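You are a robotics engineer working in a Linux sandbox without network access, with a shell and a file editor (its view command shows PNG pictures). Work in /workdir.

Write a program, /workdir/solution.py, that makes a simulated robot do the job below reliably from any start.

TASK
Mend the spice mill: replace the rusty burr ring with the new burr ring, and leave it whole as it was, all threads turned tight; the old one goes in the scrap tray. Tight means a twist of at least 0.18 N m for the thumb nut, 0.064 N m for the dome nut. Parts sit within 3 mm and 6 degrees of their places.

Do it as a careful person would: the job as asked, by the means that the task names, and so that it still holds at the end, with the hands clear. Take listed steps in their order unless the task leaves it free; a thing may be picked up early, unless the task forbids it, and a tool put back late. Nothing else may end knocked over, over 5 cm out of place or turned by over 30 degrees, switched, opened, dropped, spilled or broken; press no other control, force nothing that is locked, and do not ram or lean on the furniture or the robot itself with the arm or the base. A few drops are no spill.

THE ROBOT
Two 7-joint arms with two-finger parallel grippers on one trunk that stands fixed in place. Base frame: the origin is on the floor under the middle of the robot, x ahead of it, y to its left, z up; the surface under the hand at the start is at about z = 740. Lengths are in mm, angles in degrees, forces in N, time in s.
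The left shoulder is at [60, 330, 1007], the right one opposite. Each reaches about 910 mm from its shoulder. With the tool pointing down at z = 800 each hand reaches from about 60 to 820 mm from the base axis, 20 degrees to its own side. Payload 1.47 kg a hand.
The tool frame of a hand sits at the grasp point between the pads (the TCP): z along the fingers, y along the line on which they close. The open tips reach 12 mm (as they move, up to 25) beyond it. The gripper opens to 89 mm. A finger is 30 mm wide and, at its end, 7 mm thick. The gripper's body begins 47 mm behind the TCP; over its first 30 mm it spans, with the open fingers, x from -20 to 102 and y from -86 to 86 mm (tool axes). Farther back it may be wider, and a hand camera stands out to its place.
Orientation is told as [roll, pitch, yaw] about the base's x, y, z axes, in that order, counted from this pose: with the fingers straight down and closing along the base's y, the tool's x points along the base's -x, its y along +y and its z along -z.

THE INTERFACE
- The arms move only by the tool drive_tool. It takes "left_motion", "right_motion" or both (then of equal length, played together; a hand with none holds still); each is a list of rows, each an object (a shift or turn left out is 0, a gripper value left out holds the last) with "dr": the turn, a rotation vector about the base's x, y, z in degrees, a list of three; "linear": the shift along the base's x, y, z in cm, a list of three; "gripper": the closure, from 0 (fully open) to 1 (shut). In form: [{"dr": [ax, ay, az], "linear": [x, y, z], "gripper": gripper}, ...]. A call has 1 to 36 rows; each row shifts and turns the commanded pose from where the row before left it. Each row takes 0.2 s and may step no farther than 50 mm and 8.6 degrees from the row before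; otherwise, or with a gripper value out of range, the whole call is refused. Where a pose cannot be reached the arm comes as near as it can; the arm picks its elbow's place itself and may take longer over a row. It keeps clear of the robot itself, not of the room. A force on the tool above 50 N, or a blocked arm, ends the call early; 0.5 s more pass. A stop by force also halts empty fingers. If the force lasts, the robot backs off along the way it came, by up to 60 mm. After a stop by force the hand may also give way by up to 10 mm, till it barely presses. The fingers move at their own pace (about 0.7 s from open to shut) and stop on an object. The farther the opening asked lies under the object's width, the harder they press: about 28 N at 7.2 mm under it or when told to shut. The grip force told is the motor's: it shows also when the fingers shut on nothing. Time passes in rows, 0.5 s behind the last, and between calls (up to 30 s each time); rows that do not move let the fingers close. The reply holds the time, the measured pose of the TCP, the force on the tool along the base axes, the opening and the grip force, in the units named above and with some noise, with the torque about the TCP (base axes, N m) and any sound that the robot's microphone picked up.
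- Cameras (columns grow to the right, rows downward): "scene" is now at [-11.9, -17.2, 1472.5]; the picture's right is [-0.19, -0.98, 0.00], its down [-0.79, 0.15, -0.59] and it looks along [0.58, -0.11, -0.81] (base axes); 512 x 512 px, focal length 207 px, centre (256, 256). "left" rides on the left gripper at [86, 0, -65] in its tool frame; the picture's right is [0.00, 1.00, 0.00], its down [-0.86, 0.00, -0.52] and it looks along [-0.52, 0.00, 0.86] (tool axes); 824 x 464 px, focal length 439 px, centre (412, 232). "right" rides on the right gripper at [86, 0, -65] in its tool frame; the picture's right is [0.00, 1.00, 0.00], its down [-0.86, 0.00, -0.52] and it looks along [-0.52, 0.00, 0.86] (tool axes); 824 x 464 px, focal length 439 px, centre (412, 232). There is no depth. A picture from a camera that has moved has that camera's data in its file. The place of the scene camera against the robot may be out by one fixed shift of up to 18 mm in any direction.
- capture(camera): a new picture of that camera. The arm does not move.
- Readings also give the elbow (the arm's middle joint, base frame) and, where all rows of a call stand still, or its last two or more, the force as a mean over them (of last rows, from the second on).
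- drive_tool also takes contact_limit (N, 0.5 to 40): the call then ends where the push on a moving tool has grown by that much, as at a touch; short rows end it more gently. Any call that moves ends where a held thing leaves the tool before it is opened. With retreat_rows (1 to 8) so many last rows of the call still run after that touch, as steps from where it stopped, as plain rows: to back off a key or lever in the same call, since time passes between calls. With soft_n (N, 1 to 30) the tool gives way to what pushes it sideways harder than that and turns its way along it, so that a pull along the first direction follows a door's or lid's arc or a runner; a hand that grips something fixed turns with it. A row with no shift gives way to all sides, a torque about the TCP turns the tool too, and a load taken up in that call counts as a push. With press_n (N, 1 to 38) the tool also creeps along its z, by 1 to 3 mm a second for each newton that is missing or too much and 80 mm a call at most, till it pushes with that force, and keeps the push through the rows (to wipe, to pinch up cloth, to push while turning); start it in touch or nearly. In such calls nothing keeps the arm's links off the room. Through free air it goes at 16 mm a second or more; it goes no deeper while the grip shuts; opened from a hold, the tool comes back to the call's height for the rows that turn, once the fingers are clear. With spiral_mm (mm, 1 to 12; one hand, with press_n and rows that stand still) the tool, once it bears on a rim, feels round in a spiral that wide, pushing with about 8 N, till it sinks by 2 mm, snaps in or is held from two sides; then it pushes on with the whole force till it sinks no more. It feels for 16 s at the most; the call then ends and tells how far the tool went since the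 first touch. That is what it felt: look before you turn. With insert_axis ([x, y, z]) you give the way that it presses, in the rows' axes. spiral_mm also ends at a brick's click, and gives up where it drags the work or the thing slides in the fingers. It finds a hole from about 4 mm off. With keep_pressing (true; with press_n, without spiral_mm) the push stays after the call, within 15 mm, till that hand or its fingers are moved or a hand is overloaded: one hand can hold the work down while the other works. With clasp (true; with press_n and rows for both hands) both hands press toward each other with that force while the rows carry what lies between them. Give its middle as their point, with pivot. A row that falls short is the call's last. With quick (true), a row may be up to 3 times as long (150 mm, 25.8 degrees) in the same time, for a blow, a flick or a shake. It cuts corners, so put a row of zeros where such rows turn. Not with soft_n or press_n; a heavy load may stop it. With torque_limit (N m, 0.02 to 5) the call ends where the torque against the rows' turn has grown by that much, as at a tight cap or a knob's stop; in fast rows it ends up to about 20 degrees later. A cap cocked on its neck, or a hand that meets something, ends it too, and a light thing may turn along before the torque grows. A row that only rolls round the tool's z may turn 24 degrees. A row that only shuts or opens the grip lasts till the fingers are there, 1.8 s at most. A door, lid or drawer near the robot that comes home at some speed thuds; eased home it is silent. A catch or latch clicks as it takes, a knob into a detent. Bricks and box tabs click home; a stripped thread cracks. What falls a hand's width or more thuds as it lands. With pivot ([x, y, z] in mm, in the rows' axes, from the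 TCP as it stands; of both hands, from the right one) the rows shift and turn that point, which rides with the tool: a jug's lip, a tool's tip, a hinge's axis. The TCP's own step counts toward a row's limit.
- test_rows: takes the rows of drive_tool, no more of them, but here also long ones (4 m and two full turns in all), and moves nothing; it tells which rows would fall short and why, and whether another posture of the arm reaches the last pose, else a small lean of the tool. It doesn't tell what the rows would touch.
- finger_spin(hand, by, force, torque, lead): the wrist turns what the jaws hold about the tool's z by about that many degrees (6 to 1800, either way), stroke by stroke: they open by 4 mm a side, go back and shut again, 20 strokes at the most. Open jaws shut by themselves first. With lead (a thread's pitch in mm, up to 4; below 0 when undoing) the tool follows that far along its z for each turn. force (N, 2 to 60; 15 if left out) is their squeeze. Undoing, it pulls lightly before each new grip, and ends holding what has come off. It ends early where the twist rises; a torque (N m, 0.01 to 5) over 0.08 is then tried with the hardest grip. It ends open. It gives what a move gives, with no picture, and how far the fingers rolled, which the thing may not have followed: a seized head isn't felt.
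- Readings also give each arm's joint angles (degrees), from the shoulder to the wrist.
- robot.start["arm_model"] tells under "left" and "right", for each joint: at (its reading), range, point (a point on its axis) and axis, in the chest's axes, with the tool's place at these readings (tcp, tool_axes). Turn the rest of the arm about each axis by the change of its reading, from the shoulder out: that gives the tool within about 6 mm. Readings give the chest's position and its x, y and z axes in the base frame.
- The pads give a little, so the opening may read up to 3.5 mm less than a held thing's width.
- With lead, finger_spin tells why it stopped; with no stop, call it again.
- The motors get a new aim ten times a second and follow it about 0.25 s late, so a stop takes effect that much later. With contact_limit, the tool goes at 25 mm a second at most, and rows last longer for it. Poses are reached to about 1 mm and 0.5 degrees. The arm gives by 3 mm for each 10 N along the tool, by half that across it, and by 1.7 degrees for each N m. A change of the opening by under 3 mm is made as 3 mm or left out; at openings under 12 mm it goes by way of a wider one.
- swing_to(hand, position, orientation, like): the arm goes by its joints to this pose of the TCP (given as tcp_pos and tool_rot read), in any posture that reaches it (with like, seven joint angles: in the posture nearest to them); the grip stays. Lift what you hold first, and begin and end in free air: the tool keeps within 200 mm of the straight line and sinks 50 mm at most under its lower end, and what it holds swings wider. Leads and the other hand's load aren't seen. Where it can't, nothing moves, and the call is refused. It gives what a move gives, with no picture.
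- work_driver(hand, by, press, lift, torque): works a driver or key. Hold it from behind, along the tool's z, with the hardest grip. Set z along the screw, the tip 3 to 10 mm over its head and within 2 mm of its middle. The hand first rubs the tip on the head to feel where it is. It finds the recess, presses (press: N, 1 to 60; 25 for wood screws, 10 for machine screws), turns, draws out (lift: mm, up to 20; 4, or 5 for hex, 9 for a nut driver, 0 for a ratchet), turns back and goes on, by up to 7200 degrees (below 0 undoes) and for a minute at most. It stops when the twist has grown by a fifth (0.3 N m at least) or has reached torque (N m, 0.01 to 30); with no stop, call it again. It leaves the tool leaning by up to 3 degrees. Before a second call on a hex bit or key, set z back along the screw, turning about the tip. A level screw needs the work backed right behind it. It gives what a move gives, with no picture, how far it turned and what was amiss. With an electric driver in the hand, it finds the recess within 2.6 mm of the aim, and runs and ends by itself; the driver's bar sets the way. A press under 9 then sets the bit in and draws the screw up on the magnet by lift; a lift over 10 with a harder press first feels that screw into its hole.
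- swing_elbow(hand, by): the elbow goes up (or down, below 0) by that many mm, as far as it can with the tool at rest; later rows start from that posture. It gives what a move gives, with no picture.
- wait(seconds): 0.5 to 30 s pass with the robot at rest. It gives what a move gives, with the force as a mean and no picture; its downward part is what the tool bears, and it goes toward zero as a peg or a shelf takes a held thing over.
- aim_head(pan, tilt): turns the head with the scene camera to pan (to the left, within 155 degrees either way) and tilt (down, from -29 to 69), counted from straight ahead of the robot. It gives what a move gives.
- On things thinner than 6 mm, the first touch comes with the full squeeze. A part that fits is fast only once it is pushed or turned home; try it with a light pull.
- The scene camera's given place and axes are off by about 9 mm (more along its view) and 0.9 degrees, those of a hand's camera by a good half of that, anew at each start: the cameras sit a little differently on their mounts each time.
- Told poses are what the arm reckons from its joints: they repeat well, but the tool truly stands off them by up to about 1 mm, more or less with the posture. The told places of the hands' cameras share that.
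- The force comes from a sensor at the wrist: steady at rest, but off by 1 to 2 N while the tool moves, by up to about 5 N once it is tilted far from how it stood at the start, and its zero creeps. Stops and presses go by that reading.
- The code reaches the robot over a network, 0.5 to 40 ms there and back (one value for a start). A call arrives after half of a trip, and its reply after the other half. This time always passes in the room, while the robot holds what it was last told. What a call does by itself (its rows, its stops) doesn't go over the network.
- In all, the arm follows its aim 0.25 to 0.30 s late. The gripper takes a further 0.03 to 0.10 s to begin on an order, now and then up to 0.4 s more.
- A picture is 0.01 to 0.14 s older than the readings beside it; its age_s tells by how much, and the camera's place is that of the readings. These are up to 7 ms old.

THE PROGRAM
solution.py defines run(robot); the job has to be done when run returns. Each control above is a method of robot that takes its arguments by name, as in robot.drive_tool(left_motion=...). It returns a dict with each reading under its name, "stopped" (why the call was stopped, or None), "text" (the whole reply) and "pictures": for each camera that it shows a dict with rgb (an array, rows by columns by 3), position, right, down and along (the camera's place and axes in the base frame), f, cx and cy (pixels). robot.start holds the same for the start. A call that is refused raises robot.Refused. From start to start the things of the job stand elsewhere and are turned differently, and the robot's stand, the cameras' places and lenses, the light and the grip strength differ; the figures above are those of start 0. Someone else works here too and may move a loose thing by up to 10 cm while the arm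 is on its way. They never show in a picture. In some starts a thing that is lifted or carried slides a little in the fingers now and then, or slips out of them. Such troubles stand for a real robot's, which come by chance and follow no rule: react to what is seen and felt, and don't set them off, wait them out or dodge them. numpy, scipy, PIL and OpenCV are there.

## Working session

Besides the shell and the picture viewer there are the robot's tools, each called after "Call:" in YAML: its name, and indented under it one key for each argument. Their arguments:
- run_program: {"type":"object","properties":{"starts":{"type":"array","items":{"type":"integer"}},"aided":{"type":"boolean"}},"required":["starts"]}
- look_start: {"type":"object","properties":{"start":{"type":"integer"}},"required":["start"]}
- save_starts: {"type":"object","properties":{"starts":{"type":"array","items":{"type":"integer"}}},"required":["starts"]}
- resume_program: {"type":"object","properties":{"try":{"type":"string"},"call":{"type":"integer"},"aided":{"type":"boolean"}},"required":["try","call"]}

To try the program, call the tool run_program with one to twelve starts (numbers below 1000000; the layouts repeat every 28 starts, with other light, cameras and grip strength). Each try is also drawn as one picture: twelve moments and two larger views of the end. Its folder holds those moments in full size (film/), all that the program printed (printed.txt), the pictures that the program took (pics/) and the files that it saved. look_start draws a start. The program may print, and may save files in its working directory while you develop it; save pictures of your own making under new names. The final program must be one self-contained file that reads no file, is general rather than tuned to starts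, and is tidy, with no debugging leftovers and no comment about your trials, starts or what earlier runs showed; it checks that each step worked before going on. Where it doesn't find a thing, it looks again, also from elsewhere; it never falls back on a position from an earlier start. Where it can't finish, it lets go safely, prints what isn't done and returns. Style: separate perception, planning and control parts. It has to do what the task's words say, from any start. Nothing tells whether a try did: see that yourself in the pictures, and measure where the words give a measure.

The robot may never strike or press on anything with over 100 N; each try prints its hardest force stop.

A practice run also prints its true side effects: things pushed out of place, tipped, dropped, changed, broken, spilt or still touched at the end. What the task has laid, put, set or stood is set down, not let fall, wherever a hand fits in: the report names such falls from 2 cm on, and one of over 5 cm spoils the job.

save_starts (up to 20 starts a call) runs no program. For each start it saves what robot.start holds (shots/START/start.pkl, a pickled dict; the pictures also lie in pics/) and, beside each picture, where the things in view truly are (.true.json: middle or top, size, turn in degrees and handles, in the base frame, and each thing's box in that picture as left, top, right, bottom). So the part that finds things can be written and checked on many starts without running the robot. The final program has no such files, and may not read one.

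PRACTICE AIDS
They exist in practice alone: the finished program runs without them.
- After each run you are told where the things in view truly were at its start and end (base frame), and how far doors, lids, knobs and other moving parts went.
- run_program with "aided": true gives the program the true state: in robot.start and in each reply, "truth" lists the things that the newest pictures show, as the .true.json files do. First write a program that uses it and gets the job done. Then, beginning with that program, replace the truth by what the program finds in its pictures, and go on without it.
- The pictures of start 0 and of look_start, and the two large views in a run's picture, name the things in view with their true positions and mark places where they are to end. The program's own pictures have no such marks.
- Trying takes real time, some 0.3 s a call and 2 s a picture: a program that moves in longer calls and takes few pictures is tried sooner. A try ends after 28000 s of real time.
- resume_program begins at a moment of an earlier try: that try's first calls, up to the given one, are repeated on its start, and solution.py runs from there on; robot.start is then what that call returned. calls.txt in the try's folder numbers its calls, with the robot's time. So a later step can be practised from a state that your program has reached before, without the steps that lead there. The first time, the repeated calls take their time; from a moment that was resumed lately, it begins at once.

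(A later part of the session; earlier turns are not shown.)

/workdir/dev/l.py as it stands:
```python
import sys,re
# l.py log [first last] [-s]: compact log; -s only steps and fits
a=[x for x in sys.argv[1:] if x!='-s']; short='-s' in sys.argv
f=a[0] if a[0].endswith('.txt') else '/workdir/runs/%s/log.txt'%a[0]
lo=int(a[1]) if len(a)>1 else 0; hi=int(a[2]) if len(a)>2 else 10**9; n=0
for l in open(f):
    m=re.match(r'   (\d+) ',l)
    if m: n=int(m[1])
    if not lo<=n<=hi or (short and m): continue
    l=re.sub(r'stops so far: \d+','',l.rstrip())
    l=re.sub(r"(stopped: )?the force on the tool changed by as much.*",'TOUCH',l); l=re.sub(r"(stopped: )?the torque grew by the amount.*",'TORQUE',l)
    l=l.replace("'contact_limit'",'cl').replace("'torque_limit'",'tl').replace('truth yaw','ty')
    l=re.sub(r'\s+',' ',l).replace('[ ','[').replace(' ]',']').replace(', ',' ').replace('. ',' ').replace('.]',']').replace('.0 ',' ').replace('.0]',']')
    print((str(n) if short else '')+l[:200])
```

View /workdir/dev/v.png

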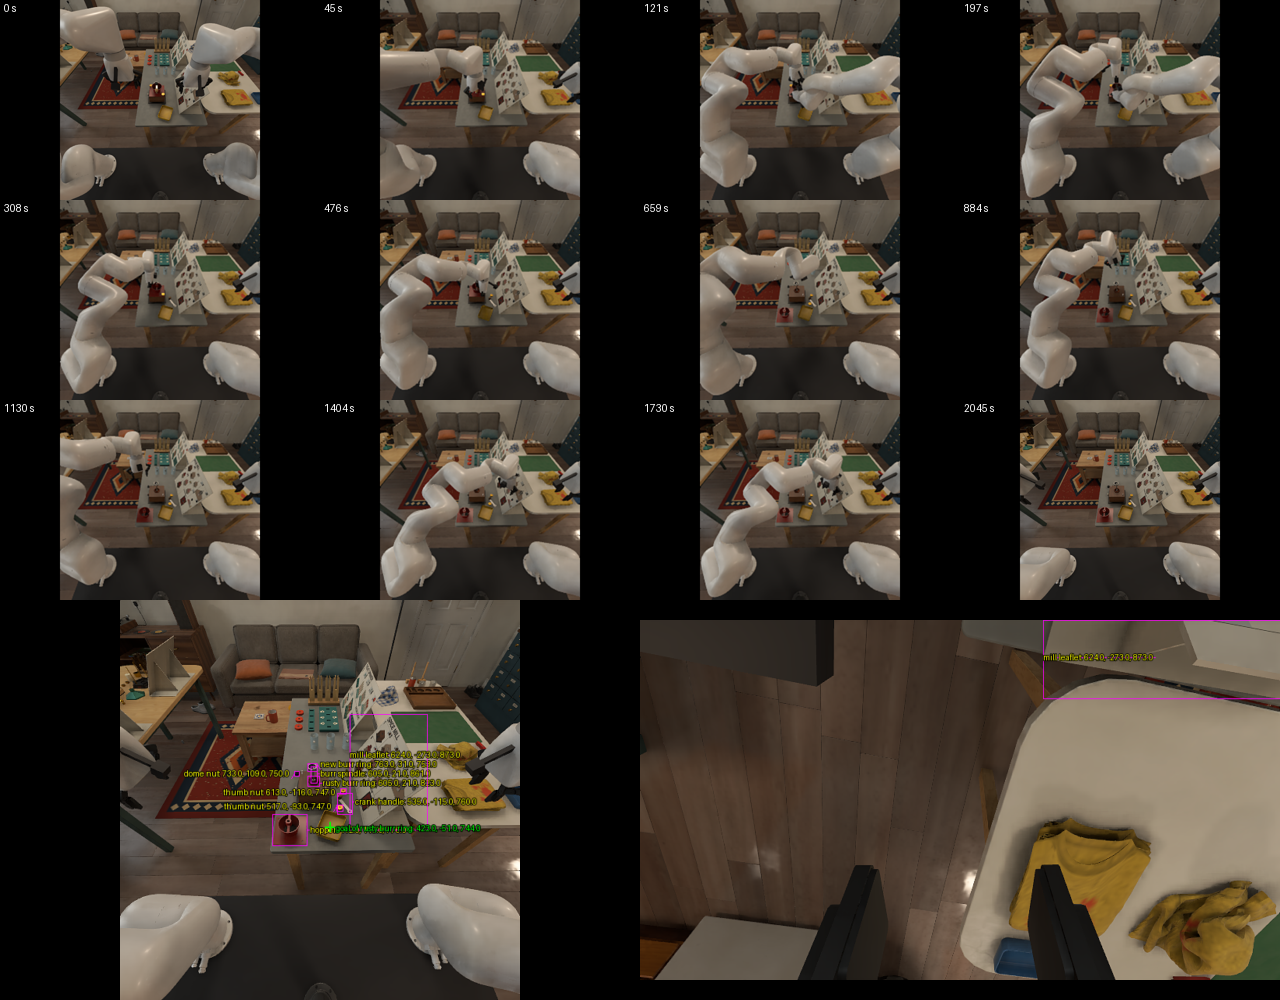

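```bash
cd /workdir && cat > dev/f.sh <<'E'
#!/bin/bash
# f.sh run first last : only sightings, choices and prints
python /workdir/dev/l.py $1 $2 $3 -s | grep -E "see_fallen|refit |PRINT|pick_up|find_crank|set_down|refit_held|see_on_seat|== free" | grep -v "refit_held.*ERR \[-\?[01]\.\?[0-9]* -\?[01]\.\?[0-9]* -\?[01]\.\?[0-9]*\]" | sed 's/Trying to//; s/see_fallen [a-z ]* -> seen/SF/; s/ ERR.* ty/ ty/' | cut -c1-${W:-130}
E
chmod +x dev/f.sh; echo 233; dev/f.sh 022_start233 275 298 | head -5; echo 244; dev/f.sh 022_start244 105 293; echo 230; dev/f.sh 022_start230 80 480 | head -50
```

```text
233
275PRINT TEST DROP thumb nut [442.7 -87 896.1]
276PRINT  take off the thumb nut: the thumb nut slipped out of the fingers.
285 * SF([457.1 -71.4 739.8] yaw -0.9 tilt 0 sup 0.70/172) ty 124 tilt 0 5.2s
297 * SF([445.9 -18.2 752.5] yaw -152.4 tilt 86.7 sup 0.45/243) ty 124 tilt 0 4.1s
297PRINT  take off the thumb nut: found no way to take up the fallen thumb nut.
244
106PRINT TEST DROP crank [433.9 -107.5 854.8]
107PRINT  take off the crank: the crank slipped out of the fingers.
115 * SF([319.5 -269.4 759.8] yaw 28.2 tilt 72.8 sup 0.57/183) ty 161 tilt 77 5.5s
115 * SF([338 -257.6 756.5] yaw 44.7 tilt 73.6 sup 0.52/200) ty 161 tilt 77 5.8s
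115 * SF([769.8 -212.1 739.8] yaw -24 tilt 0 sup 0.42/216) ty 161 tilt 77 6.3s
125 * SF([762.7 -159.7 750.5] yaw -0 tilt 77 sup 0.37/1099) ty 161 tilt 77 4.6s
125 * SF([535.7 -86.9 751.7] yaw -8.6 tilt 79.8 sup 0.72/423) ty 161 tilt 77 5.8s
134 * SF([536.2 -86.4 751.4] yaw -8.3 tilt 77.1 sup 0.71/1220) ty 161 tilt 77 4.4s
134== pick_up crank choice(3.4 left [-79 21.2 37.5] yaw -92 tilt 37)
138 * refit crank -> True ty 161 tilt 77 0.1s
147== set_down left [730.8 -10.6 780.9] yaw -90 tilt 28
160 * SF([809.6 -22.5 739.8] yaw 1.9 tilt 0 sup 0.78/483) ty -178 tilt 0 5.1s
169 * SF([809.9 -22.6 739.8] yaw 1.9 tilt 0 sup 0.78/1051) ty -178 tilt 0 6.0s
169PRINT  take off the crank: found no way to take up the crank.
169== pick_up crank choice(0.4 left [-81.1 -0 43.7] yaw -180 tilt 20)
174 * refit crank -> True ty -178 tilt 0 0.2s
183== set_down left [319.1 87.1 783.7] yaw -150 tilt 22
197 * SF([389.6 127.5 739.8] yaw 30.3 tilt 0 sup 0.77/491) ty -150 tilt 0 9.0s
207 * SF([389.7 127.3 739.8] yaw 30.2 tilt 0 sup 0.76/1022) ty -150 tilt 0 10.2s
207== pick_up crank choice(0.4 left [-26 0 26.5] yaw 0 tilt 0)
212 * refit crank -> True ty -150 tilt 0 0.1s
218PRINT  take off the crank: the crank slipped out of the fingers.
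227 * SF([468 -47.6 750.2] yaw 22.4 tilt 7.5 sup 0.70/474) ty -157 tilt 6 9.4s
238 * SF([449.1 -36.8 753.2] yaw 14.7 tilt 88.5 sup 0.50/806) ty -157 tilt 6 6.3s
238== pick_up crank choice(5.5 left [-80 19.8 34.5] yaw 90 tilt 89)
243 * refit crank -> False ty -157 tilt 6 0.4s
243PRINT  take off the crank: the crank was not where it had been seen.
251 * SF([467.5 -47.8 750.1] yaw 22.9 tilt 6.2 sup 0.77/484) ty -157 tilt 6 7.7s
261 * SF([467.6 -48.1 749.7] yaw 22.7 tilt 6 sup 0.76/947) ty -157 tilt 6 5.7s
261PRINT  take off the crank: found no way to take up the crank.
261== pick_up crank choice(0.7 left [-33.1 0.1 21.2] yaw 0 tilt 6)
265 * refit crank -> True ty -157 tilt 6 0.2s
268PRINT  take off the crank: the crank was not between the fingers.
276 * SF([467.7 -47.5 750] yaw 22.8 tilt 6.6 sup 0.74/478) ty -157 tilt 6 8.6s
286 * SF([458.4 -33.1 750.5] yaw 13.5 tilt 77 sup 0.45/825) ty -157 tilt 6 6.1s
286== pick_up crank choice(7.4 left [-80 21.4 36.5] yaw -270 tilt 83)
290 * refit crank -> False ty -157 tilt 6 0.1s
290PRINT  take off the crank: the crank was not where it had been seen.
293PRINT Not done: take off the crank; take off the thumb nut; take off the thumb nut; take off the hopper; take off the rusty bur
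293PRINT t=688
230
80PRINT TEST DROP dome nut [732.6 91.4 940.6]
81PRINT  take off the dome nut: the dome nut slipped out of the fingers.
96 * SF([672.7 120.8 751.2] yaw -39.1 tilt 90.7 sup 0.78/93) ty -136 tilt 87 4.0s
108 * SF([672.7 121.1 750.8] yaw -39.7 tilt 90 sup 0.70/189) ty -136 tilt 87 2.6s
108== pick_up dome nut choice(12.6 left [-18.8 1.1 7] yaw -6 tilt 90)
113 * refit dome nut -> True ty -136 tilt 87 0.1s
122== set_down left [519.7 150.2 764.3] yaw 30 tilt 62
135 * SF([501.6 142.4 744.4] yaw 84 tilt 38.9 sup 0.64/98) ty 16 tilt 127 5.8s
146 * SF([500.2 144.8 743.6] yaw 0.4 tilt 20.8 sup 0.56/225) ty 16 tilt 127 2.7s
146== pick_up dome nut choice(0.6 left [-2 -5.7 22.9] yaw 61 tilt 21)
152 * refit dome nut -> False ty 16 tilt 127 0.1s
152PRINT  take off the dome nut: the dome nut was not where it had been seen.
160 * SF([499.4 148.2 745] yaw 79.3 tilt 26.1 sup 0.67/97) ty 16 tilt 127 5.6s
171 * SF([500.8 144 744.6] yaw -15.8 tilt 26.3 sup 0.61/224) ty 16 tilt 127 2.6s
171== pick_up dome nut choice(0.3 left [0.7 -7.4 24.6] yaw -269 tilt 7)
175 * refit dome nut -> True ty 16 tilt 127 0.1s
185 * refit_held dome nut ->  ty -26 tilt 107 0.1s
185== set_down left [526 -119 765.6] yaw 30 tilt 8
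198 * SF([531.7 -127.9 750.4] yaw 74.8 tilt 86.9 sup 0.73/110) ty -18 tilt 87 8.6s
209 * SF([531.4 -127.4 750.3] yaw 72 tilt 87 sup 0.67/270) ty -18 tilt 87 4.1s
209== pick_up dome nut choice(6.1 left [-18.5 0.1 6.9] yaw -180 tilt 73)
214 * refit dome nut -> True ty -18 tilt 87 0.1s
224 * refit_held dome nut ->  ty 136 tilt 45 0.2s
224== set_down left [514.3 139.9 767.4] yaw 30 tilt 62
238 * SF([508.7 135.8 739.1] yaw -3.3 tilt 0 sup 0.75/95) ty 142 tilt 0 10.8s
250 * SF([508.7 135.8 739.6] yaw 5.5 tilt 0.8 sup 0.85/226) ty 142 tilt 0 3.4s
250== pick_up dome nut choice(0.2 left [0 1.6 29.4] yaw 90 tilt 25)
255 * refit dome nut -> True ty 142 tilt 0 0.1s
264== set_down left [771.6 13.4 769.2] yaw -210 tilt 25
269== free crank
278PRINT TEST DROP crank [563.3 20.4 927]
279PRINT  take off the crank: the crank slipped out of the fingers.
287 * SF([437.6 -307.9 739.7] yaw 1.1 tilt 8.6 sup 0.52/182) ty -180 tilt 25 8.4s
287 * SF([651.5 324.3 749] yaw -268.1 tilt 71.4 sup 0.46/119) ty -180 tilt 25 9.5s
300 * SF([767.3 196.4 749.8] yaw -0.5 tilt 77 sup 0.28/924) ty -180 tilt 25 8.3s
300 * SF([652.1 348.1 748.7] yaw -266.5 tilt 68.8 sup 0.61/156) ty -180 tilt 25 8.1s
311 * SF([722.3 193.4 757.8] yaw -178.2 tilt 102.6 sup 0.47/617) ty -180 tilt 25 4.8s
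311== pick_up crank choice(11.4 left [-79.9 -17 21] yaw -90 tilt 57)
317 * refit crank -> False ty -180 tilt 25 0.2s
317PRINT  take off the crank: the crank was not where it had been seen.
326 * SF([873.4 187.9 749.7] yaw 33.9 tilt 80.5 sup 0.59/260) ty -180 tilt 25 6.9s
338 * SF([821.6 277.1 739.1] yaw 88.5 tilt 0 sup 0.28/948) ty -180 tilt 25 6.4s
338 * SF([762.6 311.7 770] yaw -223.3 tilt 71.6 sup 0.58/243) ty -180 tilt 25 7.0s
350 * SF([903.5 187.3 753.7] yaw -4.5 tilt 82.8 sup 0.45/934) ty -180 tilt 25 12.9s
350== pick_up crank choice(14 left [-81.2 -18.9 31.4] yaw -266 tilt 48)
357 * refit crank -> False ty -180 tilt 25 0.3s
357PRINT  take off the crank: the crank was not where it had been seen.
364 * SF([1116.1 181.3 749.8] yaw -0.9 tilt 77 sup 0.44/282) ty -180 tilt 25 5.3s
364 * SF([1141 181.4 749.8] yaw -0.7 tilt 77 sup 0.49/207) ty -180 tilt 25 6.3s
364 * SF([1167.1 275.3 747.6] yaw 89.7 tilt 61 sup 0.51/190) ty -180 tilt 25 6.6s
```

```bash
cd /workdir && ls && wc -l src/*.py && cat build.sh && cat src/a_geometry.py src/b_things.py
```

```text
__pycache__
build.sh
dev
pics
runs
shots
solution.py
src
start0
   186 src/a_geometry.py
   221 src/b_things.py
   365 src/c_vision.py
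   302 src/d_scene.py
   384 src/e_plan.py
   342 src/f_control.py
   478 src/g_job.py
  2278 total
#!/bin/bash
# build.sh [final | probe | replay FOLDER CALLS]
cd /workdir; cat src/*.py > solution.py
if [ "$1" = replay ]; then echo "_REPLAY=('/workdir/runs/$2',$3)" >> solution.py; fi
if [ "$1" = drops ]; then echo "_DROPS=$2" >> solution.py; fi
if [ "$1" != final ]; then cat dev/probe.py >> solution.py; fi
python -m py_compile solution.py && wc -l solution.py
"""Mends the spice mill: takes it apart, swaps the burr ring and puts it together again.

Parts of this file: geometry and the shapes of things, perception, planning, control, and the job.
Lengths are in mm, angles in degrees, forces in N; poses are 4 x 4 matrices.
"""
import collections
import functools
import itertools

import cv2
import numpy as np
from scipy import ndimage
from scipy.spatial.transform import Rotation

# ======================================================================================
# Geometry
# ======================================================================================

UP = np.array([0.0, 0.0, 1.0])


def pose(position=(0, 0, 0), rotation=None):
    result = np.eye(4)
    result[:3, 3] = position
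    if rotation is not None:
        result[:3, :3] = rotation
    return result


def shift(x=0.0, y=0.0, z=0.0):
    return pose((x, y, z))


def turn(axis, degrees):
    """A turn about 'x', 'y', 'z' or a unit vector through the origin."""
    axis = np.eye(3)['xyz'.index(axis)] if isinstance(axis, str) else np.asarray(axis, float)
    return pose(rotation=cv2.Rodrigues(axis * np.radians(degrees))[0])


def inverse(frame):
    return pose(-frame[:3, :3].T @ frame[:3, 3], frame[:3, :3].T)


def apply(frame, points):
    return np.asarray(points, float) @ frame[:3, :3].T + frame[:3, 3]


def nudge(step):
    """The pose of a small motion: a shift and a rotation vector in radians."""
    return pose(step[:3], cv2.Rodrigues(np.array(step[3:], float))[0])


def turn_between(first, second):
    """The rotation vector, in degrees and base axes, from one pose to another."""
    return Rotation.from_matrix(second[:3, :3] @ first[:3, :3].T).as_rotvec(degrees=True)


def distance(first, second):
    return float(np.linalg.norm(first[:3, 3] - second[:3, 3]))


def angle_between(first, second):
    return float(np.linalg.norm(turn_between(first, second)))


def raised(frame, height):
    return shift(z=height) @ frame


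def unit(vector):
    return vector / (np.linalg.norm(vector) + 1e-9)


def wrap(degrees, period=360.0):
    return (degrees + period / 2) % period - period / 2


def bearing(vector):
    return float(np.degrees(np.arctan2(vector[1], vector[0])))


def heading(degrees):
    return np.array([np.cos(np.radians(degrees)), np.sin(np.radians(degrees)), 0.0])


def yaw_of(frame):
    return bearing(frame[:3, 1]) - 90


def tilt_of(frame):
    return float(np.degrees(np.arccos(np.clip(frame[2, 2], -1, 1))))


def upright(position, yaw=0.0):
    return pose(position) @ turn('z', yaw)


def attitude(yaw, lean=0.0):
    """The tool pointing down, with its body leant toward the yaw and its camera on the other side."""
    return turn('z', yaw) @ turn('y', lean + 180)


def circle(radius, corners=48, phase=0.0):
    angles = np.radians(phase + np.arange(corners) * 360 / corners)
    return np.reshape(radius, (-1, 1)) * np.column_stack([np.cos(angles), np.sin(angles)])


def hexagon(across_flats, corners=6):
    """A hexagon with flats facing +x and -x, drawn with a multiple of six points."""
    angles = 30 + np.arange(corners) * 360 / corners
    return circle(across_flats / 2 / np.cos(np.radians(wrap(angles, 60))), corners, 30)


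def rectangle(x0, x1, y0, y1):
    return np.array([[x1, y0], [x1, y1], [x0, y1], [x0, y0]], float)


class Shape:
    """A surface of flat faces, with each edge and the normals of the two faces that meet in it."""

    def __init__(self, triangles, edges, normals):
        self.triangles, self.edges, self.normals = triangles, edges, normals

    def __add__(self, other):
        return Shape(np.concatenate([self.triangles, other.triangles]), np.concatenate([self.edges, other.edges]),
                     np.concatenate([self.normals, other.normals]))

    @property
    def corners(self):
        return self.edges.reshape(-1, 3)

    def radius(self):
        """Half the largest extent."""
        return float(np.ptp(self.corners, axis=0).max() / 2)

    def middle(self):
        return (self.corners.min(0) + self.corners.max(0)) / 2

    def points(self):
        """Points all over the surface, at most about 8 mm apart."""
        weights = np.array([(i, j, 12 - i - j) for i in range(13) for j in range(13 - i)]) / 12
        points = (weights @ self.triangles).reshape(-1, 3)
        points = points[np.argsort(-np.linalg.norm(points - self.middle, axis=1))]
        return points[np.unique(np.floor(points / [8, 8, 4]).astype(int), axis=0, return_index=True)[1]]

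    def placed(self, frame):
        return Shape(apply(frame, self.triangles), apply(frame, self.edges), self.normals @ frame[:3, :3].T)

    def outline(self, eye, crease=40.0):
        """The edges that draw the shape for an eye: its silhouette and the creases that face the eye."""
        facing = np.einsum('nkj,nj->nk', self.normals, eye - self.edges.mean(1)) > 0
        sharp = np.sum(self.normals[:, 0] * self.normals[:, 1], 1) < np.cos(np.radians(crease))
        return self.edges[(facing[:, 0] != facing[:, 1]) | (sharp & facing.all(1))]


def loft(loops, hollow=False):
    """A solid through (outline, height) loops that go up its outside, and down its bore if it is hollow."""
    rings = [np.column_stack([outline, np.full(len(outline), float(z))]) for outline, z in loops]
    if hollow:
        rings = [rings[-1]] + rings + [rings[0]]
    else:
        rings = [np.broadcast_to(rings[0].mean(0), rings[0].shape)] + rings
        rings.append(np.broadcast_to(rings[-1].mean(0), rings[-1].shape))
    rings = np.array(rings)
    ahead = np.roll(rings, -1, 1)
    a, b, c, d = rings[:-1], ahead[:-1], ahead[1:], rings[1:]
    normals = np.cross(c - a, d - b)
    normals /= np.linalg.norm(normals, axis=2, keepdims=True)
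    first = 1 if hollow else 0
    edges = [np.stack([a[1:], b[1:]], 2), np.stack([a[first:], d[first:]], 2)]
    sides = [np.stack([normals[:-1], normals[1:]], 2), np.stack([normals, np.roll(normals, 1, 1)], 2)[first:]]
    triangles = np.concatenate([np.stack(corners, 2)[first:] for corners in ((a, b, c), (a, c, d))]).reshape(-1, 3, 3)
    areas = np.linalg.norm(np.cross(triangles[:, 1] - triangles[:, 0], triangles[:, 2] - triangles[:, 0]), axis=1)
    return Shape(triangles[areas > 1e-6], np.concatenate(edges).reshape(-1, 2, 3),
                 np.concatenate(sides).reshape(-1, 2, 3))


def lathe(profile, corners=32, hollow=False):
    return loft([(circle(radius, corners), z) for radius, z in profile], hollow)


def prism(outline, z0, z1):
    return loft([(outline, z0), (outline, z1)])


# ======================================================================================
# The things of the job. The mill's frame lies on its axis, in the top of the wooden box;
# a part's frame lies on its axis, in its underside.
# ======================================================================================

TABLE_HEIGHT = 740.0
BOX_HEIGHT = 82.0
STUDS = ((52.0, 52.0), (-52.0, -52.0))
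LEDGES = ((-40.0, 40.0), (40.0, -40.0))
STUD_HEIGHT = 18.0
PLATE = 4.0
BOSS_TOP = 72.0
HUB_HEIGHT = 7.0
SPINDLE_TOP = 90.5
SOCKET_DEPTH = 12.0
RING_HEIGHT = 26.0
KNOB = np.array([-80.0, 0.0, 26.0])
TRAY_FLOOR = 4.0
PADS = shift(z=17)


def dome_profile(radius, z0, z1):
    return [(radius * np.cos(a), z0 + (z1 - z0) * np.sin(a)) for a in np.radians([0, 20, 40, 60, 80])]


def rounded_rectangle(x, y, radius):
    arc = circle(radius, 16)
    corners = np.roll(rectangle(radius - x, x - radius, radius - y, y - radius), -1, 0)
    return np.concatenate([arc[np.arange(4 * k, 4 * k + 5) % 16] + corner for k, corner in enumerate(corners)])


def box_shape():
    wall, socket = circle(66 / np.cos(np.radians(wrap(np.arange(24) * 15.0, 90))), 24), hexagon(44.8, 24)
    socket = np.roll(socket, 2, 0)
    shape = loft([(wall, 8 - BOX_HEIGHT), (wall, 0), (socket, 0), (socket, -SOCKET_DEPTH)])
    return shape + prism(rectangle(-80, 80, -80, 80), -BOX_HEIGHT, 8 - BOX_HEIGHT)


def hopper_shape():
    shape = prism(rectangle(-65, 65, -65, 65), 0, PLATE)
    for stud in STUDS:
        shape += lathe([(4, PLATE - 0.1), (4, PLATE + 0.05)], 16).placed(shift(*stud))
    shape += lathe([(30.5, PLATE), (30.5, 23.5), (43, 50), (43, 56), (39.8, 56), (28, 23.5), (28, PLATE)], 40, True)
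    shape += prism(rectangle(-40, 40, -5.1, 5.1), 51, 55.9)
    return shape + lathe([(11, 48), (11, BOSS_TOP), (5.6, BOSS_TOP), (5.6, 48)], 24, True)


def crank_shape():
    hub, hole = circle(11, 24, 30), hexagon(8.8, 24)
    shape = loft([(hub, 0), (hub, 6.7), (hole, 6.7), (hole, 0)], True)
    shape += prism(rectangle(-88, -8, -7, 7), 0.6, 5.8)
    knob = lathe([(5.8, 5.8), (5.8, 10.8), (12, 18.4)] + dome_profile(12, 32.8, 39.8), 24)
    return shape + knob.placed(shift(KNOB[0]))


def spindle_shape():
    shank = hexagon(8.2, 24)
    cone, shaft, thread, tip = (circle(radius, 24, 30) for radius in (14.5, 5, 3, 2.7))
    return loft([(cone, -SOCKET_DEPTH), (shaft, 9), (shaft, 73), (shank, 73), (shank, 78), (thread, 78),
                 (thread, SPINDLE_TOP - 0.7), (tip, SPINDLE_TOP)])


BOX = box_shape()
STUD = lathe([(3, 0), (3, STUD_HEIGHT - 0.7), (2.7, STUD_HEIGHT)], 16)
HOPPER = hopper_shape()
CRANK = crank_shape()
SPINDLE = spindle_shape()
SHANK = prism(hexagon(8.2), 73.5, 78)
SPINDLE_THREAD = lathe([(3, 78), (3, SPINDLE_TOP)])
THUMB_NUT = lathe([(6.3, 0), (6.3, 4), (13.2, 4), (13.2, 14), (3.25, 14), (3.25, 0)], 32, True)
DOME_NUT = lathe([(11.7, 0), (11.7, 12)] + dome_profile(11.2, 12, 20)[1:], 24)
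RING = loft([(hexagon(44, 36), 0), (hexagon(44, 36), RING_HEIGHT), (circle(18.6, 36, 30), RING_HEIGHT),
             (circle(15, 36, 30), 0)], True)
TRAY = loft([(rounded_rectangle(60 - inset, 50 - inset, 12.5 - inset), z) for inset, z in (
    (9, 0), (4, 1.5), (1, 5), (0, 10), (0, 25), (3, 25), (3, 12), (4, 8), (7, 5), (11, TRAY_FLOOR))])


def tip_depth(gap):
    """How far the fingertips reach beyond the TCP at this opening."""
    return float(np.interp(gap, [0, 14, 25, 36, 49, 67, 89], [24.3, 25.4, 25.1, 24.5, 23.2, 19.4, 12.2]))


def finger_shape(gap):
    """Both fingers with their knuckles in the tool's frame."""
    tip, inner, knuckle = tip_depth(gap), gap / 2 - 0.5, float(np.interp(gap, [30, 89], [68, 88]))
    finger = loft([(rectangle(-15.5, 15.5, inner, outer), z) for outer, z in (
        (knuckle, -70), (knuckle, tip - 58), (inner + 18, tip - 42), (inner + 14, tip - 18), (inner + 8.5, tip - 17),
        (inner + 8.5, tip))])
    return finger + finger.placed(turn('z', 180))


@functools.lru_cache(None)
def hand_shape(gap):
    """The fingers, the gripper's body with its camera, and the wrist."""
    shape = finger_shape(gap)
    for x0, x1, y, z0, z1 in ((-24, 24, 48, -150, -46), (-52, -20, 25, -110, -75), (20, 102, 18, -85, -50),
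                              (-45, 45, 45, -300, -150)):
        shape += prism(rectangle(x0, x1, -y, y), z0, z1)
    return shape


class Thing:
    """Something in the scene. It lies by itself, or rides on a carrier: another thing or a hand.

    It looks the same after a turn by its period; 0 stands for any turn. A lost thing has to be looked for,
    and a fallen one may not be standing upright. Its mark is the point to look at.
    """

    def __init__(self, name, shape, period):
        self.name, self.shape, self.period = name, shape, period
        self.mark = shape.middle
        self.carrier = self.local = None
        self.lost = self.fallen = False

    @property
    def known(self):
        return self.local is not None and not self.lost

    @property
    def pose(self):
        return self.local if self.carrier is None else self.carrier.pose @ self.local

    @property
    def centre(self):
        return apply(self.pose, self.shape.middle)

    def put(self, frame, carrier=None):
        self.carrier, self.lost = carrier, False
        self.local = frame if carrier is None else inverse(carrier.pose) @ frame


# Where a fallen part can be taken: the pads close along the frame's y, on the width.
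Handle = collections.namedtuple('Handle', 'frame width')
ENDWAYS = turn('x', 90)
ANY_SIDE = [turn('y', tilt) for tilt in (0, 90, 180)]


class Part(Thing):
    """A part that comes off the mill.

    It sits on its base at a height, meets it on the way down within its depth of that seat, and is well
    clear of it when lifted by its rise. Its grips are poses of the tool in its own frame, with its girth
    between the pads. Spare grips can move it about, but not bring it to its seat. After a fall it may rest
    in any of its lies, and is taken by one of its handles.
    """

    PLAY = 14.0

    def __init__(self, name, shape, period, base, height, depth, rise, girth, grips, spare_grips, lies, handles):
        super().__init__(name, shape, period)
        self.base, self.height, self.depth, self.rise = base, height, depth, rise
        self.girth, self.grips, self.spare_grips = girth, grips, spare_grips
        self.lies, self.handles = lies, handles
        self.mark = handles[0].frame[:3, 3]
        self.colour = None

    @property
    def widths(self):
        """The least and the most that it may measure between the pads."""
        widths = [handle.width for handle in self.handles] if self.fallen else [self.girth]
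        return min(widths), max(widths)

    @property
    def opening(self):
        return self.widths[1] + self.PLAY

    @property
    def seat(self):
        return self.base.pose @ shift(z=self.height)

    @property
    def mounted(self):
        return self.carrier is self.base

    @property
    def well_held(self):
        """Whether the hand that carries it has it nearly as in one of its grips."""
        held = inverse(self.local)
        return any(abs(tilt_of(held) - tilt_of(grip)) < 7 and np.linalg.norm(((held - grip) @ PADS)[:3, 3] * [2, 2, 1]) < 7
                   for grip in self.grips)

    def resting(self, frame, *more):
        """A frame of the part, shifted so that it lies over the origin, with any more points on or above z = 0."""
        lowest = apply(frame, np.concatenate([self.shape.corners, *more]))[:, 2].min()
        return shift(*-apply(frame, self.shape.middle)[:2], -lowest) @ frame

    def passes_between_fingers(self, grip):
        x, y, z = apply(inverse(grip), self.shape.points).T
        return not np.any((np.abs(x) < 17) & (np.abs(y) > self.opening / 2 - 2) & (z < tip_depth(self.opening) - 1))


class Nut(Part):
    """A nut with a 1 mm thread, whose turns are also the mm from where the thread begins to the seat.

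    It is turned in strokes of a span, and home to a firm twist, well above the one that counts as tight.
    """

    PLAY = 10.0

    def __init__(self, name, shape, base, height, depth, girth, waist, turns, span, tight, firm):
        self.grip_height = waist + 20
        grips = [shift(z=self.grip_height) @ attitude(yaw) for yaw in range(0, 360, 30)]
        spare_grips = [shift(z=waist) @ attitude(yaw, lean) @ shift(8, 0, -21)
                       for lean in (0, 25) for yaw in range(0, 360, 30)]
        handles = [Handle(shift(z=waist), girth), Handle(shift(z=waist) @ ENDWAYS, 2 * shape.middle[2])]
        super().__init__(name, shape, 0, base, height, depth, depth + 18, girth, grips, spare_grips, ANY_SIDE, handles)
        self.turns, self.span, self.tight, self.firm = turns, span, tight, firm


def ring_grips(*leans):
    """Grips on two flats of a ring. Only with the hand leant well over does the spindle pass the gripper's body."""
    return [shift(z=RING_HEIGHT) @ attitude(yaw, lean) @ shift(0.15 * min(lean, 40), 0, max(-10 - lean / 4, -17))
            for lean in leans for yaw in range(30, 390, 60)]


RING_HANDLES = [Handle(shift(z=13), 50), Handle(upright([0, 0, 13], 30), 44), Handle(shift(z=13) @ ENDWAYS, RING_HEIGHT)]
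HOPPER_HANDLES = [Handle(upright([0, 0, 64], yaw), 22) for yaw in (0, 60, 120)]
CRANK_HANDLES = [Handle(upright(KNOB, 90), 24), Handle(pose(KNOB), 24), Handle(shift(-35, 0, 3), 14),
                 Handle(shift(-35, 0, 3) @ ENDWAYS, 5.2)]
```

```bash
cd /workdir && cat src/c_vision.py
```

```text
# ======================================================================================
# Perception: pictures, and the fitting of shapes to their edges
# ======================================================================================

CAMERA_MOUNT = shift(86, 0, -65) @ turn('y', -31.0) @ turn('z', 90)


class Camera:
    """How a hand's camera truly sits against its mount."""

    def __init__(self):
        self.error = np.eye(4)
        self.calibrated = False


class View:
    """One picture of a hand's camera, with the fingers that hide a part of it."""

    def __init__(self, picture, camera, tcp, gap):
        axes = np.column_stack([picture['right'], picture['down'], picture['along']])
        self.tool = pose(tcp, Rotation.from_matrix(axes).as_matrix() @ CAMERA_MOUNT[:3, :3].T)
        self.camera = camera
        self.focal = float(picture['f'])
        self.centre = np.array([picture['cx'], picture['cy']], float) - 0.5
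        self.fingers = finger_shape(gap).placed(self.tool)
        self.tones, self.contrast = tones_of(np.asarray(picture['rgb'], np.float32))
        self.size = np.array(self.contrast.shape[::-1])

    @property
    def pose(self):
        return self.tool @ CAMERA_MOUNT @ self.camera.error

    @property
    def eye(self):
        return self.pose[:3, 3]

    def project(self, points):
        local = apply(inverse(self.pose), points)
        return local[..., :2] / np.maximum(local[..., 2:], 1.0) * self.focal + self.centre

    def scale(self, point):
        """Pixels to the mm at a point."""
        return self.focal / max(apply(inverse(self.pose), point)[2], 50.0)

    def contains(self, pixels, border=4):
        return np.all((pixels >= border) & (pixels <= self.size - 1 - border), -1)

    def silhouette(self, shapes, margin=3):
        """The pixels that show the fingers or one of the shapes."""
        mask = np.zeros(self.contrast.shape, np.uint8)
        triangles = np.concatenate([shape.triangles for shape in [self.fingers, *shapes]])
        triangles = triangles[np.all(apply(inverse(self.pose), triangles)[..., 2] > 10, 1)]
        for corners in self.project(triangles).round().astype(np.int32):
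            cv2.fillConvexPoly(mask, corners, 1)
        return cv2.dilate(mask, np.ones((2 * margin + 1,) * 2, np.uint8)) > 0

    def hidden(self, points, shapes, slack=1.0):
        """Which points lie behind the fingers or one of the shapes."""
        triangles = np.concatenate([shape.triangles for shape in [self.fingers, *shapes]]) - self.eye
        normals = np.cross(triangles[:, 1] - triangles[:, 0], triangles[:, 2] - triangles[:, 0])
        offsets = np.sum(normals * triangles[:, 0], 1)
        triangles, normals, offsets = (values[offsets < 0] for values in (triangles, normals, offsets))
        rays = points - self.eye
        rays *= 1 - slack / np.linalg.norm(rays, axis=1, keepdims=True)
        covered = rays @ normals.T < offsets
        for k in range(3):
            covered &= rays @ np.cross(triangles[:, k], triangles[:, k - 1]).T >= 0
        return covered.any(1)

    def shows(self, spots, shapes):
        """Which spots, of a fingertip's size, are in the picture and not behind the fingers or one of the shapes."""
        shown = self.contains(self.project(spots), 10)
        shown[shown] = ~self.hidden(spots[shown], shapes, 8)
        return shown

    def edge_field(self, others=None):
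        """At each pixel, the direction of its edge as a vector of twice the angle; blank on the other shapes."""
        dx, dy = (cv2.Sobel(self.tones, -1, *order) / 4 for order in ((1, 0), (0, 1)))
        xx, yy, xy = ((first * second).sum(2) for first, second in ((dx, dx), (dy, dy), (dx, dy)))
        field = np.dstack([xx - yy, 2 * xy]) / (xx + yy + (1.5 * self.contrast) ** 2)[..., None]
        if others is not None:
            field[self.silhouette(others, 2)] = 0
        return field


def tones_of(rgb):
    """Lightness and two colour differences on a log scale, and the step in them that stands out of the grain."""
    smooth = cv2.GaussianBlur(rgb, (0, 0), 0.7) + 14
    red, green, blue = np.moveaxis(np.log(smooth), 2, 0)
    tones = np.dstack([(red + green + blue) / 3, 0.9 * (red - green), 0.6 * (green - blue)])
    level = cv2.blur(smooth.mean(2), (7, 7))
    grain = np.median(np.linalg.norm(tones[2:] - tones[:-2], axis=2) * level[1:-1])
    return tones, np.hypot(0.022, 1.5 * grain / level).astype(np.float32)


def sample(image, pixels):
    """Reads an image between its pixels; outside of it, zeros."""
    flat = np.asarray(pixels, np.float32).reshape(-1, 2)
    rows = np.concatenate([flat, np.zeros((256 - len(flat) % 256, 2), np.float32)]).reshape(-1, 256, 2)
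    values = cv2.remap(image, rows, None, cv2.INTER_LINEAR)
    return values.reshape(-1, *image.shape[2:])[:len(flat)].reshape(*pixels.shape[:-1], *image.shape[2:])


class Colour:
    """The colour of a spot on a thing, learnt from views that show it; the stronger it is, the more it may vary."""

    def __init__(self, views, spot, others):
        around = grid((8, 2), (8, 2))
        samples = [sample(view.tones, view.project(spot) + around) for view in views if view.shows(spot[None], others)[0]]
        self.tones = np.median(np.concatenate(samples), 0) if samples else None

    @functools.lru_cache(8)
    def shares(self, view):
        tolerance = [0.45, 0.05, 0.04] + np.linalg.norm(self.tones[1:]) * np.array([1.0, 0.2, 0.3])
        return blurred(np.all(np.abs(view.tones - self.tones) < tolerance, 2).astype(np.float32), 5)

    def seen_at(self, view, spots):
        """Tells for spots whether a good share of the picture there has this colour."""
        return np.ones(len(spots), bool) if self.tones is None else sample(self.shares(view), view.project(spots)) > 0.35


class Trace:
    """Points along the edges that draw a shape in a view, in the shape's own frame.

    Where the other shapes are given, only points that the picture shows are kept.
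    """

    def __init__(self, view, shape, frame, others=None, most=500):
        self.view = view
        edges = shape.outline(apply(inverse(frame), view.eye))
        ends = view.project(apply(frame, edges))
        lengths = np.minimum(np.linalg.norm(ends[:, 1] - ends[:, 0], axis=1), 300)
        reached = np.cumsum(lengths)
        marks = np.arange(0.1, reached[-1], max(2.5, reached[-1] / most))
        index = np.searchsorted(reached, marks)
        along = edges[index, 1] - edges[index, 0]
        points = edges[index, 1] - along * ((reached[index] - marks) / lengths[index])[:, None]
        placed = apply(frame, points)
        shown = view.contains(view.project(placed)) | (others is None)
        shown[shown] = ~view.hidden(placed[shown], [shape.placed(frame), *(others or [])])
        self.points = points[shown]
        self.tangents = (along / np.linalg.norm(along, axis=1, keepdims=True))[shown]

    def __len__(self):
        return len(self.points)

    def pixels(self, frame):
        """Where the points fall in the picture, and the directions across their edges."""
        pixels = self.view.project(apply(frame, self.points))
        along = self.view.project(apply(frame, self.points + 0.2 * self.tangents)) - pixels
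        along /= np.linalg.norm(along, axis=1, keepdims=True) + 1e-9
        return pixels, along[:, ::-1] * [1, -1]

    def agreement(self, frame, shifts, field):
        """For each shift of the frame, how well an edge field runs along the points."""
        x, y = self.pixels(frame)[1].T
        values = sample(field, self.view.project(apply(frame, self.points) + shifts[:, None]))
        return (values[..., 0] @ (x * x - y * y) + values[..., 1] @ (2 * x * y)) / (len(self) + 10)

    def match(self, frame, reach):
        """Finds each point's nearest clear edge; keeps its line in the picture and a weight."""
        pixels, self.across = self.pixels(frame)
        offsets = np.arange(-reach - 1.5, reach + 1.51, 0.5)
        lines = np.clip(pixels[:, None] + offsets[:, None] * self.across[:, None], 1, self.view.size - 2)
        along = self.across[:, None, ::-1] * [1, -1]
        tones = sum(sample(self.view.tones, lines + side * along) for side in (-1, 0, 1)) / 3
        strength = np.linalg.norm(tones[:, 4:] - tones[:, :-4], axis=2)
        before, here, after, offsets = strength[:, :-2], strength[:, 1:-1], strength[:, 2:], offsets[3:-3]
        contrast = sample(self.view.contrast, pixels)[:, None] + 1e-3
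        clear = here ** 2 / (here ** 2 + contrast ** 2) * ((here >= before) & (here > after))
        best = np.argmax(clear * np.exp(-0.5 * (offsets / (0.7 * reach)) ** 2), 1)
        before, here, after, self.weights = (values[np.arange(len(best)), best]
                                             for values in (before, here, after, clear))
        found = offsets[best] + 0.25 * (before - after) / np.minimum(before - 2 * here + after, -1e-6)
        self.levels = np.sum(pixels * self.across, 1) + np.where(self.weights > 0, found, 0)

    def misses(self, frame):
        return np.sum(self.view.project(apply(frame, self.points)) * self.across, 1) - self.levels

    def support(self, frame):
        """For each point, from 0 to 1, how clearly an edge passes through it."""
        self.match(frame, 2.5)
        return self.weights * np.exp(-0.5 * (self.misses(frame) / 0.9) ** 2)


Sighting = collections.namedtuple('Sighting', 'pose support points')


def sighting(traces, frame):
    support = np.concatenate([trace.support(frame) for trace in traces])
    return Sighting(frame, float(support.sum() / (len(support) + 8)), len(support))


def robust_fit(misses, start, spread, weights, scale):
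    """Reweighted least squares on small parameters, which are expected within their spread of zero."""
    free = np.flatnonzero(spread)
    base = misses(start)
    slopes = np.column_stack([(misses(start + 1e-4 * axis) - base) / 1e-4 for axis in np.eye(len(start))[free]])
    springs = 3 / spread[free] ** 2
    step = np.zeros(len(free))
    for _ in range(5):
        trust = weights / (1 + ((base + slopes @ step) / scale) ** 2) ** 2
        normal = slopes.T @ (slopes * trust[:, None]) + np.diag(springs)
        step = np.linalg.solve(normal, -springs * start[free] - slopes.T @ (trust * base))
    result = start.copy()
    result[free] += step
    return result


def freedom(shifts, turns):
    """How far a pose may be off: three shifts in mm and three turns in degrees; 0 holds it fast."""
    return np.concatenate([shifts, np.radians(turns)])


LEVEL = freedom((8, 8, 0), (0, 0, 10))
LOOSE = freedom((3, 3, 4), (8, 8, 8))


def fit(views, shape, frame, spread=LEVEL, others=(), pivot=None, reaches=(5, 4, 3, 2, 2)):
    """Moves a shape onto the edges in the views, along and about the axes of a pivot or its own."""
    pivot = frame if pivot is None else pivot

    def moved(change):
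        return pivot @ nudge(change) @ inverse(pivot) @ frame

    change = np.zeros(6)
    for turn_number, reach in enumerate(reaches):
        if turn_number % 3 == 0:
            traces = [Trace(view, shape, moved(change), others) for view in views]
        for trace in traces:
            trace.match(moved(change), reach)
        change = robust_fit(lambda trial: np.concatenate([trace.misses(moved(trial)) for trace in traces]), change,
                            spread, np.concatenate([trace.weights for trace in traces]), reach / 2.5)
    return sighting(traces, moved(change))


def grid(*spans):
    """All combinations of steps; each span is (reach, step)."""
    axes = [np.arange(-round(reach / step), round(reach / step) + 1) * step for reach, step in spans]
    return np.stack(np.meshgrid(*axes, indexing='ij'), -1).reshape(-1, len(axes))


def sweep(view, shape, frames, shifts, field, others=None):
    """For each of the frames, its best shift on an edge field; gives (agreement, frame), the best first."""
    found = []
    for frame in frames:
        scores = Trace(view, shape, frame, others, 160).agreement(frame, shifts, field)
        found.append((scores.max(), pose(shifts[scores.argmax()]) @ frame))
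    return sorted(found, key=lambda entry: -entry[0])


def blurred(field, pixels):
    return cv2.GaussianBlur(field, (0, 0), max(pixels, 1.0))


def search_step(shape):
    """The steps, in mm and in degrees, that a search for this shape may take."""
    step = float(np.clip(shape.radius / 9, 1.5, 6))
    return step, float(np.degrees(2 * step / shape.radius))


def fit_among(view, shape, frame, trials, shifts, spread, others, pivot=None):
    """Fits a shape where it is expected, unless one of the trial frames at one of the shifts is clearly better."""
    step = np.linalg.norm(shifts[1] - shifts[0])
    field = blurred(view.edge_field(), 0.8 * step * view.scale(frame[:3, 3]))
    guesses = sweep(view, shape, trials, shifts, field, others)[:3]
    expected = fit([view], shape, frame, spread, others, pivot)
    best = best_of(fit([view], shape, guess, spread, others, pivot) for _, guess in guesses)
    return best if best.support > expected.support + 0.04 else expected


def fit_nearby(view, shape, frame, reach, swing, others, spread=LEVEL):
    """Finds a shape that may have moved on its level by a reach in mm and a swing in degrees."""
    step, turn_step = search_step(shape)
    step = min(step, reach / 4)
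    pivot = pose(frame[:3, 3])
    trials = [pivot @ turn('z', yaw) @ inverse(pivot) @ frame for (yaw,) in grid((swing, turn_step))]
    return fit_among(view, shape, frame, trials, grid((reach, step), (reach, step), (0, 1)), spread, others, pivot)


def fit_in_hand(view, shape, frame, others):
    """Finds a held shape that may have slid or swung between the pads."""
    pads = view.tool @ PADS
    trials = [pads @ turn('y', swing) @ inverse(pads) @ frame for (swing,) in grid((16, 4))]
    shifts = grid((9, 1), (0, 1), (9, 1)) @ pads[:3, :3].T
    return fit_among(view, shape, frame, trials, shifts, freedom((3, 0.7, 3), (0.7, 4, 0.7)), others, pads)


def best_of(sightings):
    return max(sightings, key=lambda seen: seen.support, default=Sighting(None, 0.0, 0))


def search(views, shape, stances, centre, reach, others=(), possible=None, apart_from_others=True):
    """Searches the possible places in a square of a level plane for a shape in one of its stances."""
    step, _ = search_step(shape)
    tile = 100.0
    shifts = grid((tile / 2, step), (tile / 2, step), (0, 1))
    guesses = []
    for view in views:
        field, found = view.edge_field(others if apart_from_others else None), []
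        for middle in centre + grid((reach, tile), (reach, tile), (0, 1)):
            places = shifts[view.contains(view.project(middle + shifts))]
            if possible and len(places):
                places = places[possible(view, middle + places)]
            if len(places):
                frames = [pose(middle) @ stance for stance in stances]
                found += sweep(view, shape, frames, places, blurred(field, step * view.scale(middle)))[:2]
        guesses += [guess for _, guess in sorted(found, key=lambda entry: -entry[0])[:4]]

    def settle(guess, reaches):
        return fit(views, shape, guess, LEVEL, others, pose(guess[:3, 3]), reaches)

    best = best_of(settle(guess, (7, 5, 4, 3, 2, 2)) for guess in guesses)
    if best.pose is None:
        return best
    return best_of(settle(pose(side) @ best.pose, (3, 3, 2, 2)) for side in grid((3, 3), (3, 3), (0, 1)))


def tumble(views, shape, frames, place, sway, step, others):
    """Fits a shape after trying it in frames that are swayed about a place by some degrees and shifted by a step."""
    sways = np.random.default_rng(0).normal(0, np.radians(sway), (len(frames), 3))
    frames = [nudge([*place, *rotation]) @ pose(-place) @ frame for rotation, frame in zip(sways, frames)]
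    shifts = grid(*[(step, step)] * 3)
    fields = [blurred(view.edge_field(), 0.6 * step * view.scale(place)) for view in views]
    scores = np.array([sum(Trace(view, shape, frame, None, 120).agreement(frame, shifts, field)
                           for view, field in zip(views, fields)) for frame in frames])
    guesses = [pose(shifts[scores[k].argmax()]) @ frames[k] for k in np.argsort(-scores.max(1))[:6]]
    return [fit(views, shape, guess, LOOSE, others, pose(place), (2 + step, 4, 3, 3, 2, 2)) for guess in guesses]


def calibrate(views, shape, frame, others):
    """Finds the camera's error together with the pose of an upright shape that it saw from several sides."""
    camera = views[0].camera
    traces = [own_trace(view, shape, frame, others) for view in views]
    spread = np.concatenate([freedom((8, 8, 15), (1.5, 1.5, 1.5)), freedom((30, 30, 10), (0, 0, 10))])

    def misses(change):
        camera.error = nudge(change[:6])
        return np.concatenate([trace.misses(frame @ nudge(change[6:])) for trace in traces])

    change = np.zeros(12)
    for reach in (30, 12, 6, 3, 2, 2, 2):
        if reach <= 3:
            traces = [Trace(view, shape, frame @ nudge(change[6:]), others) for view in views]
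            for trace in traces:
                trace.match(frame @ nudge(change[6:]), reach)
        change = robust_fit(misses, change, spread, np.concatenate([trace.weights for trace in traces]), reach / 2.5)
        misses(change)
    return sighting(traces, frame @ nudge(change[6:]))


def own_trace(view, shape, frame, others):
    """Matches a shape's edges in one view, wherever the camera's unknown error has put them."""
    field = view.edge_field()
    ray = apply(inverse(view.pose), frame[:3, 3])
    axes = view.pose[:3, :3] @ np.column_stack([[1, 0, 0], [0, 1, 0], ray / ray[2]])
    for reach, step, blur in ((24, 2.4, 4.0), (4, 0.8, 1.5)):
        shifts = grid((reach, step), (reach, step), (1.3 * reach, 2 * step)) @ axes.T
        frame = sweep(view, shape, [frame], shifts, blurred(field, blur), others)[0][1]
    frame = fit([view], shape, frame, freedom((5, 5, 5), (2, 2, 3)), others).pose
    trace = Trace(view, shape, frame, others)
    trace.match(frame, 2)
    return trace
```

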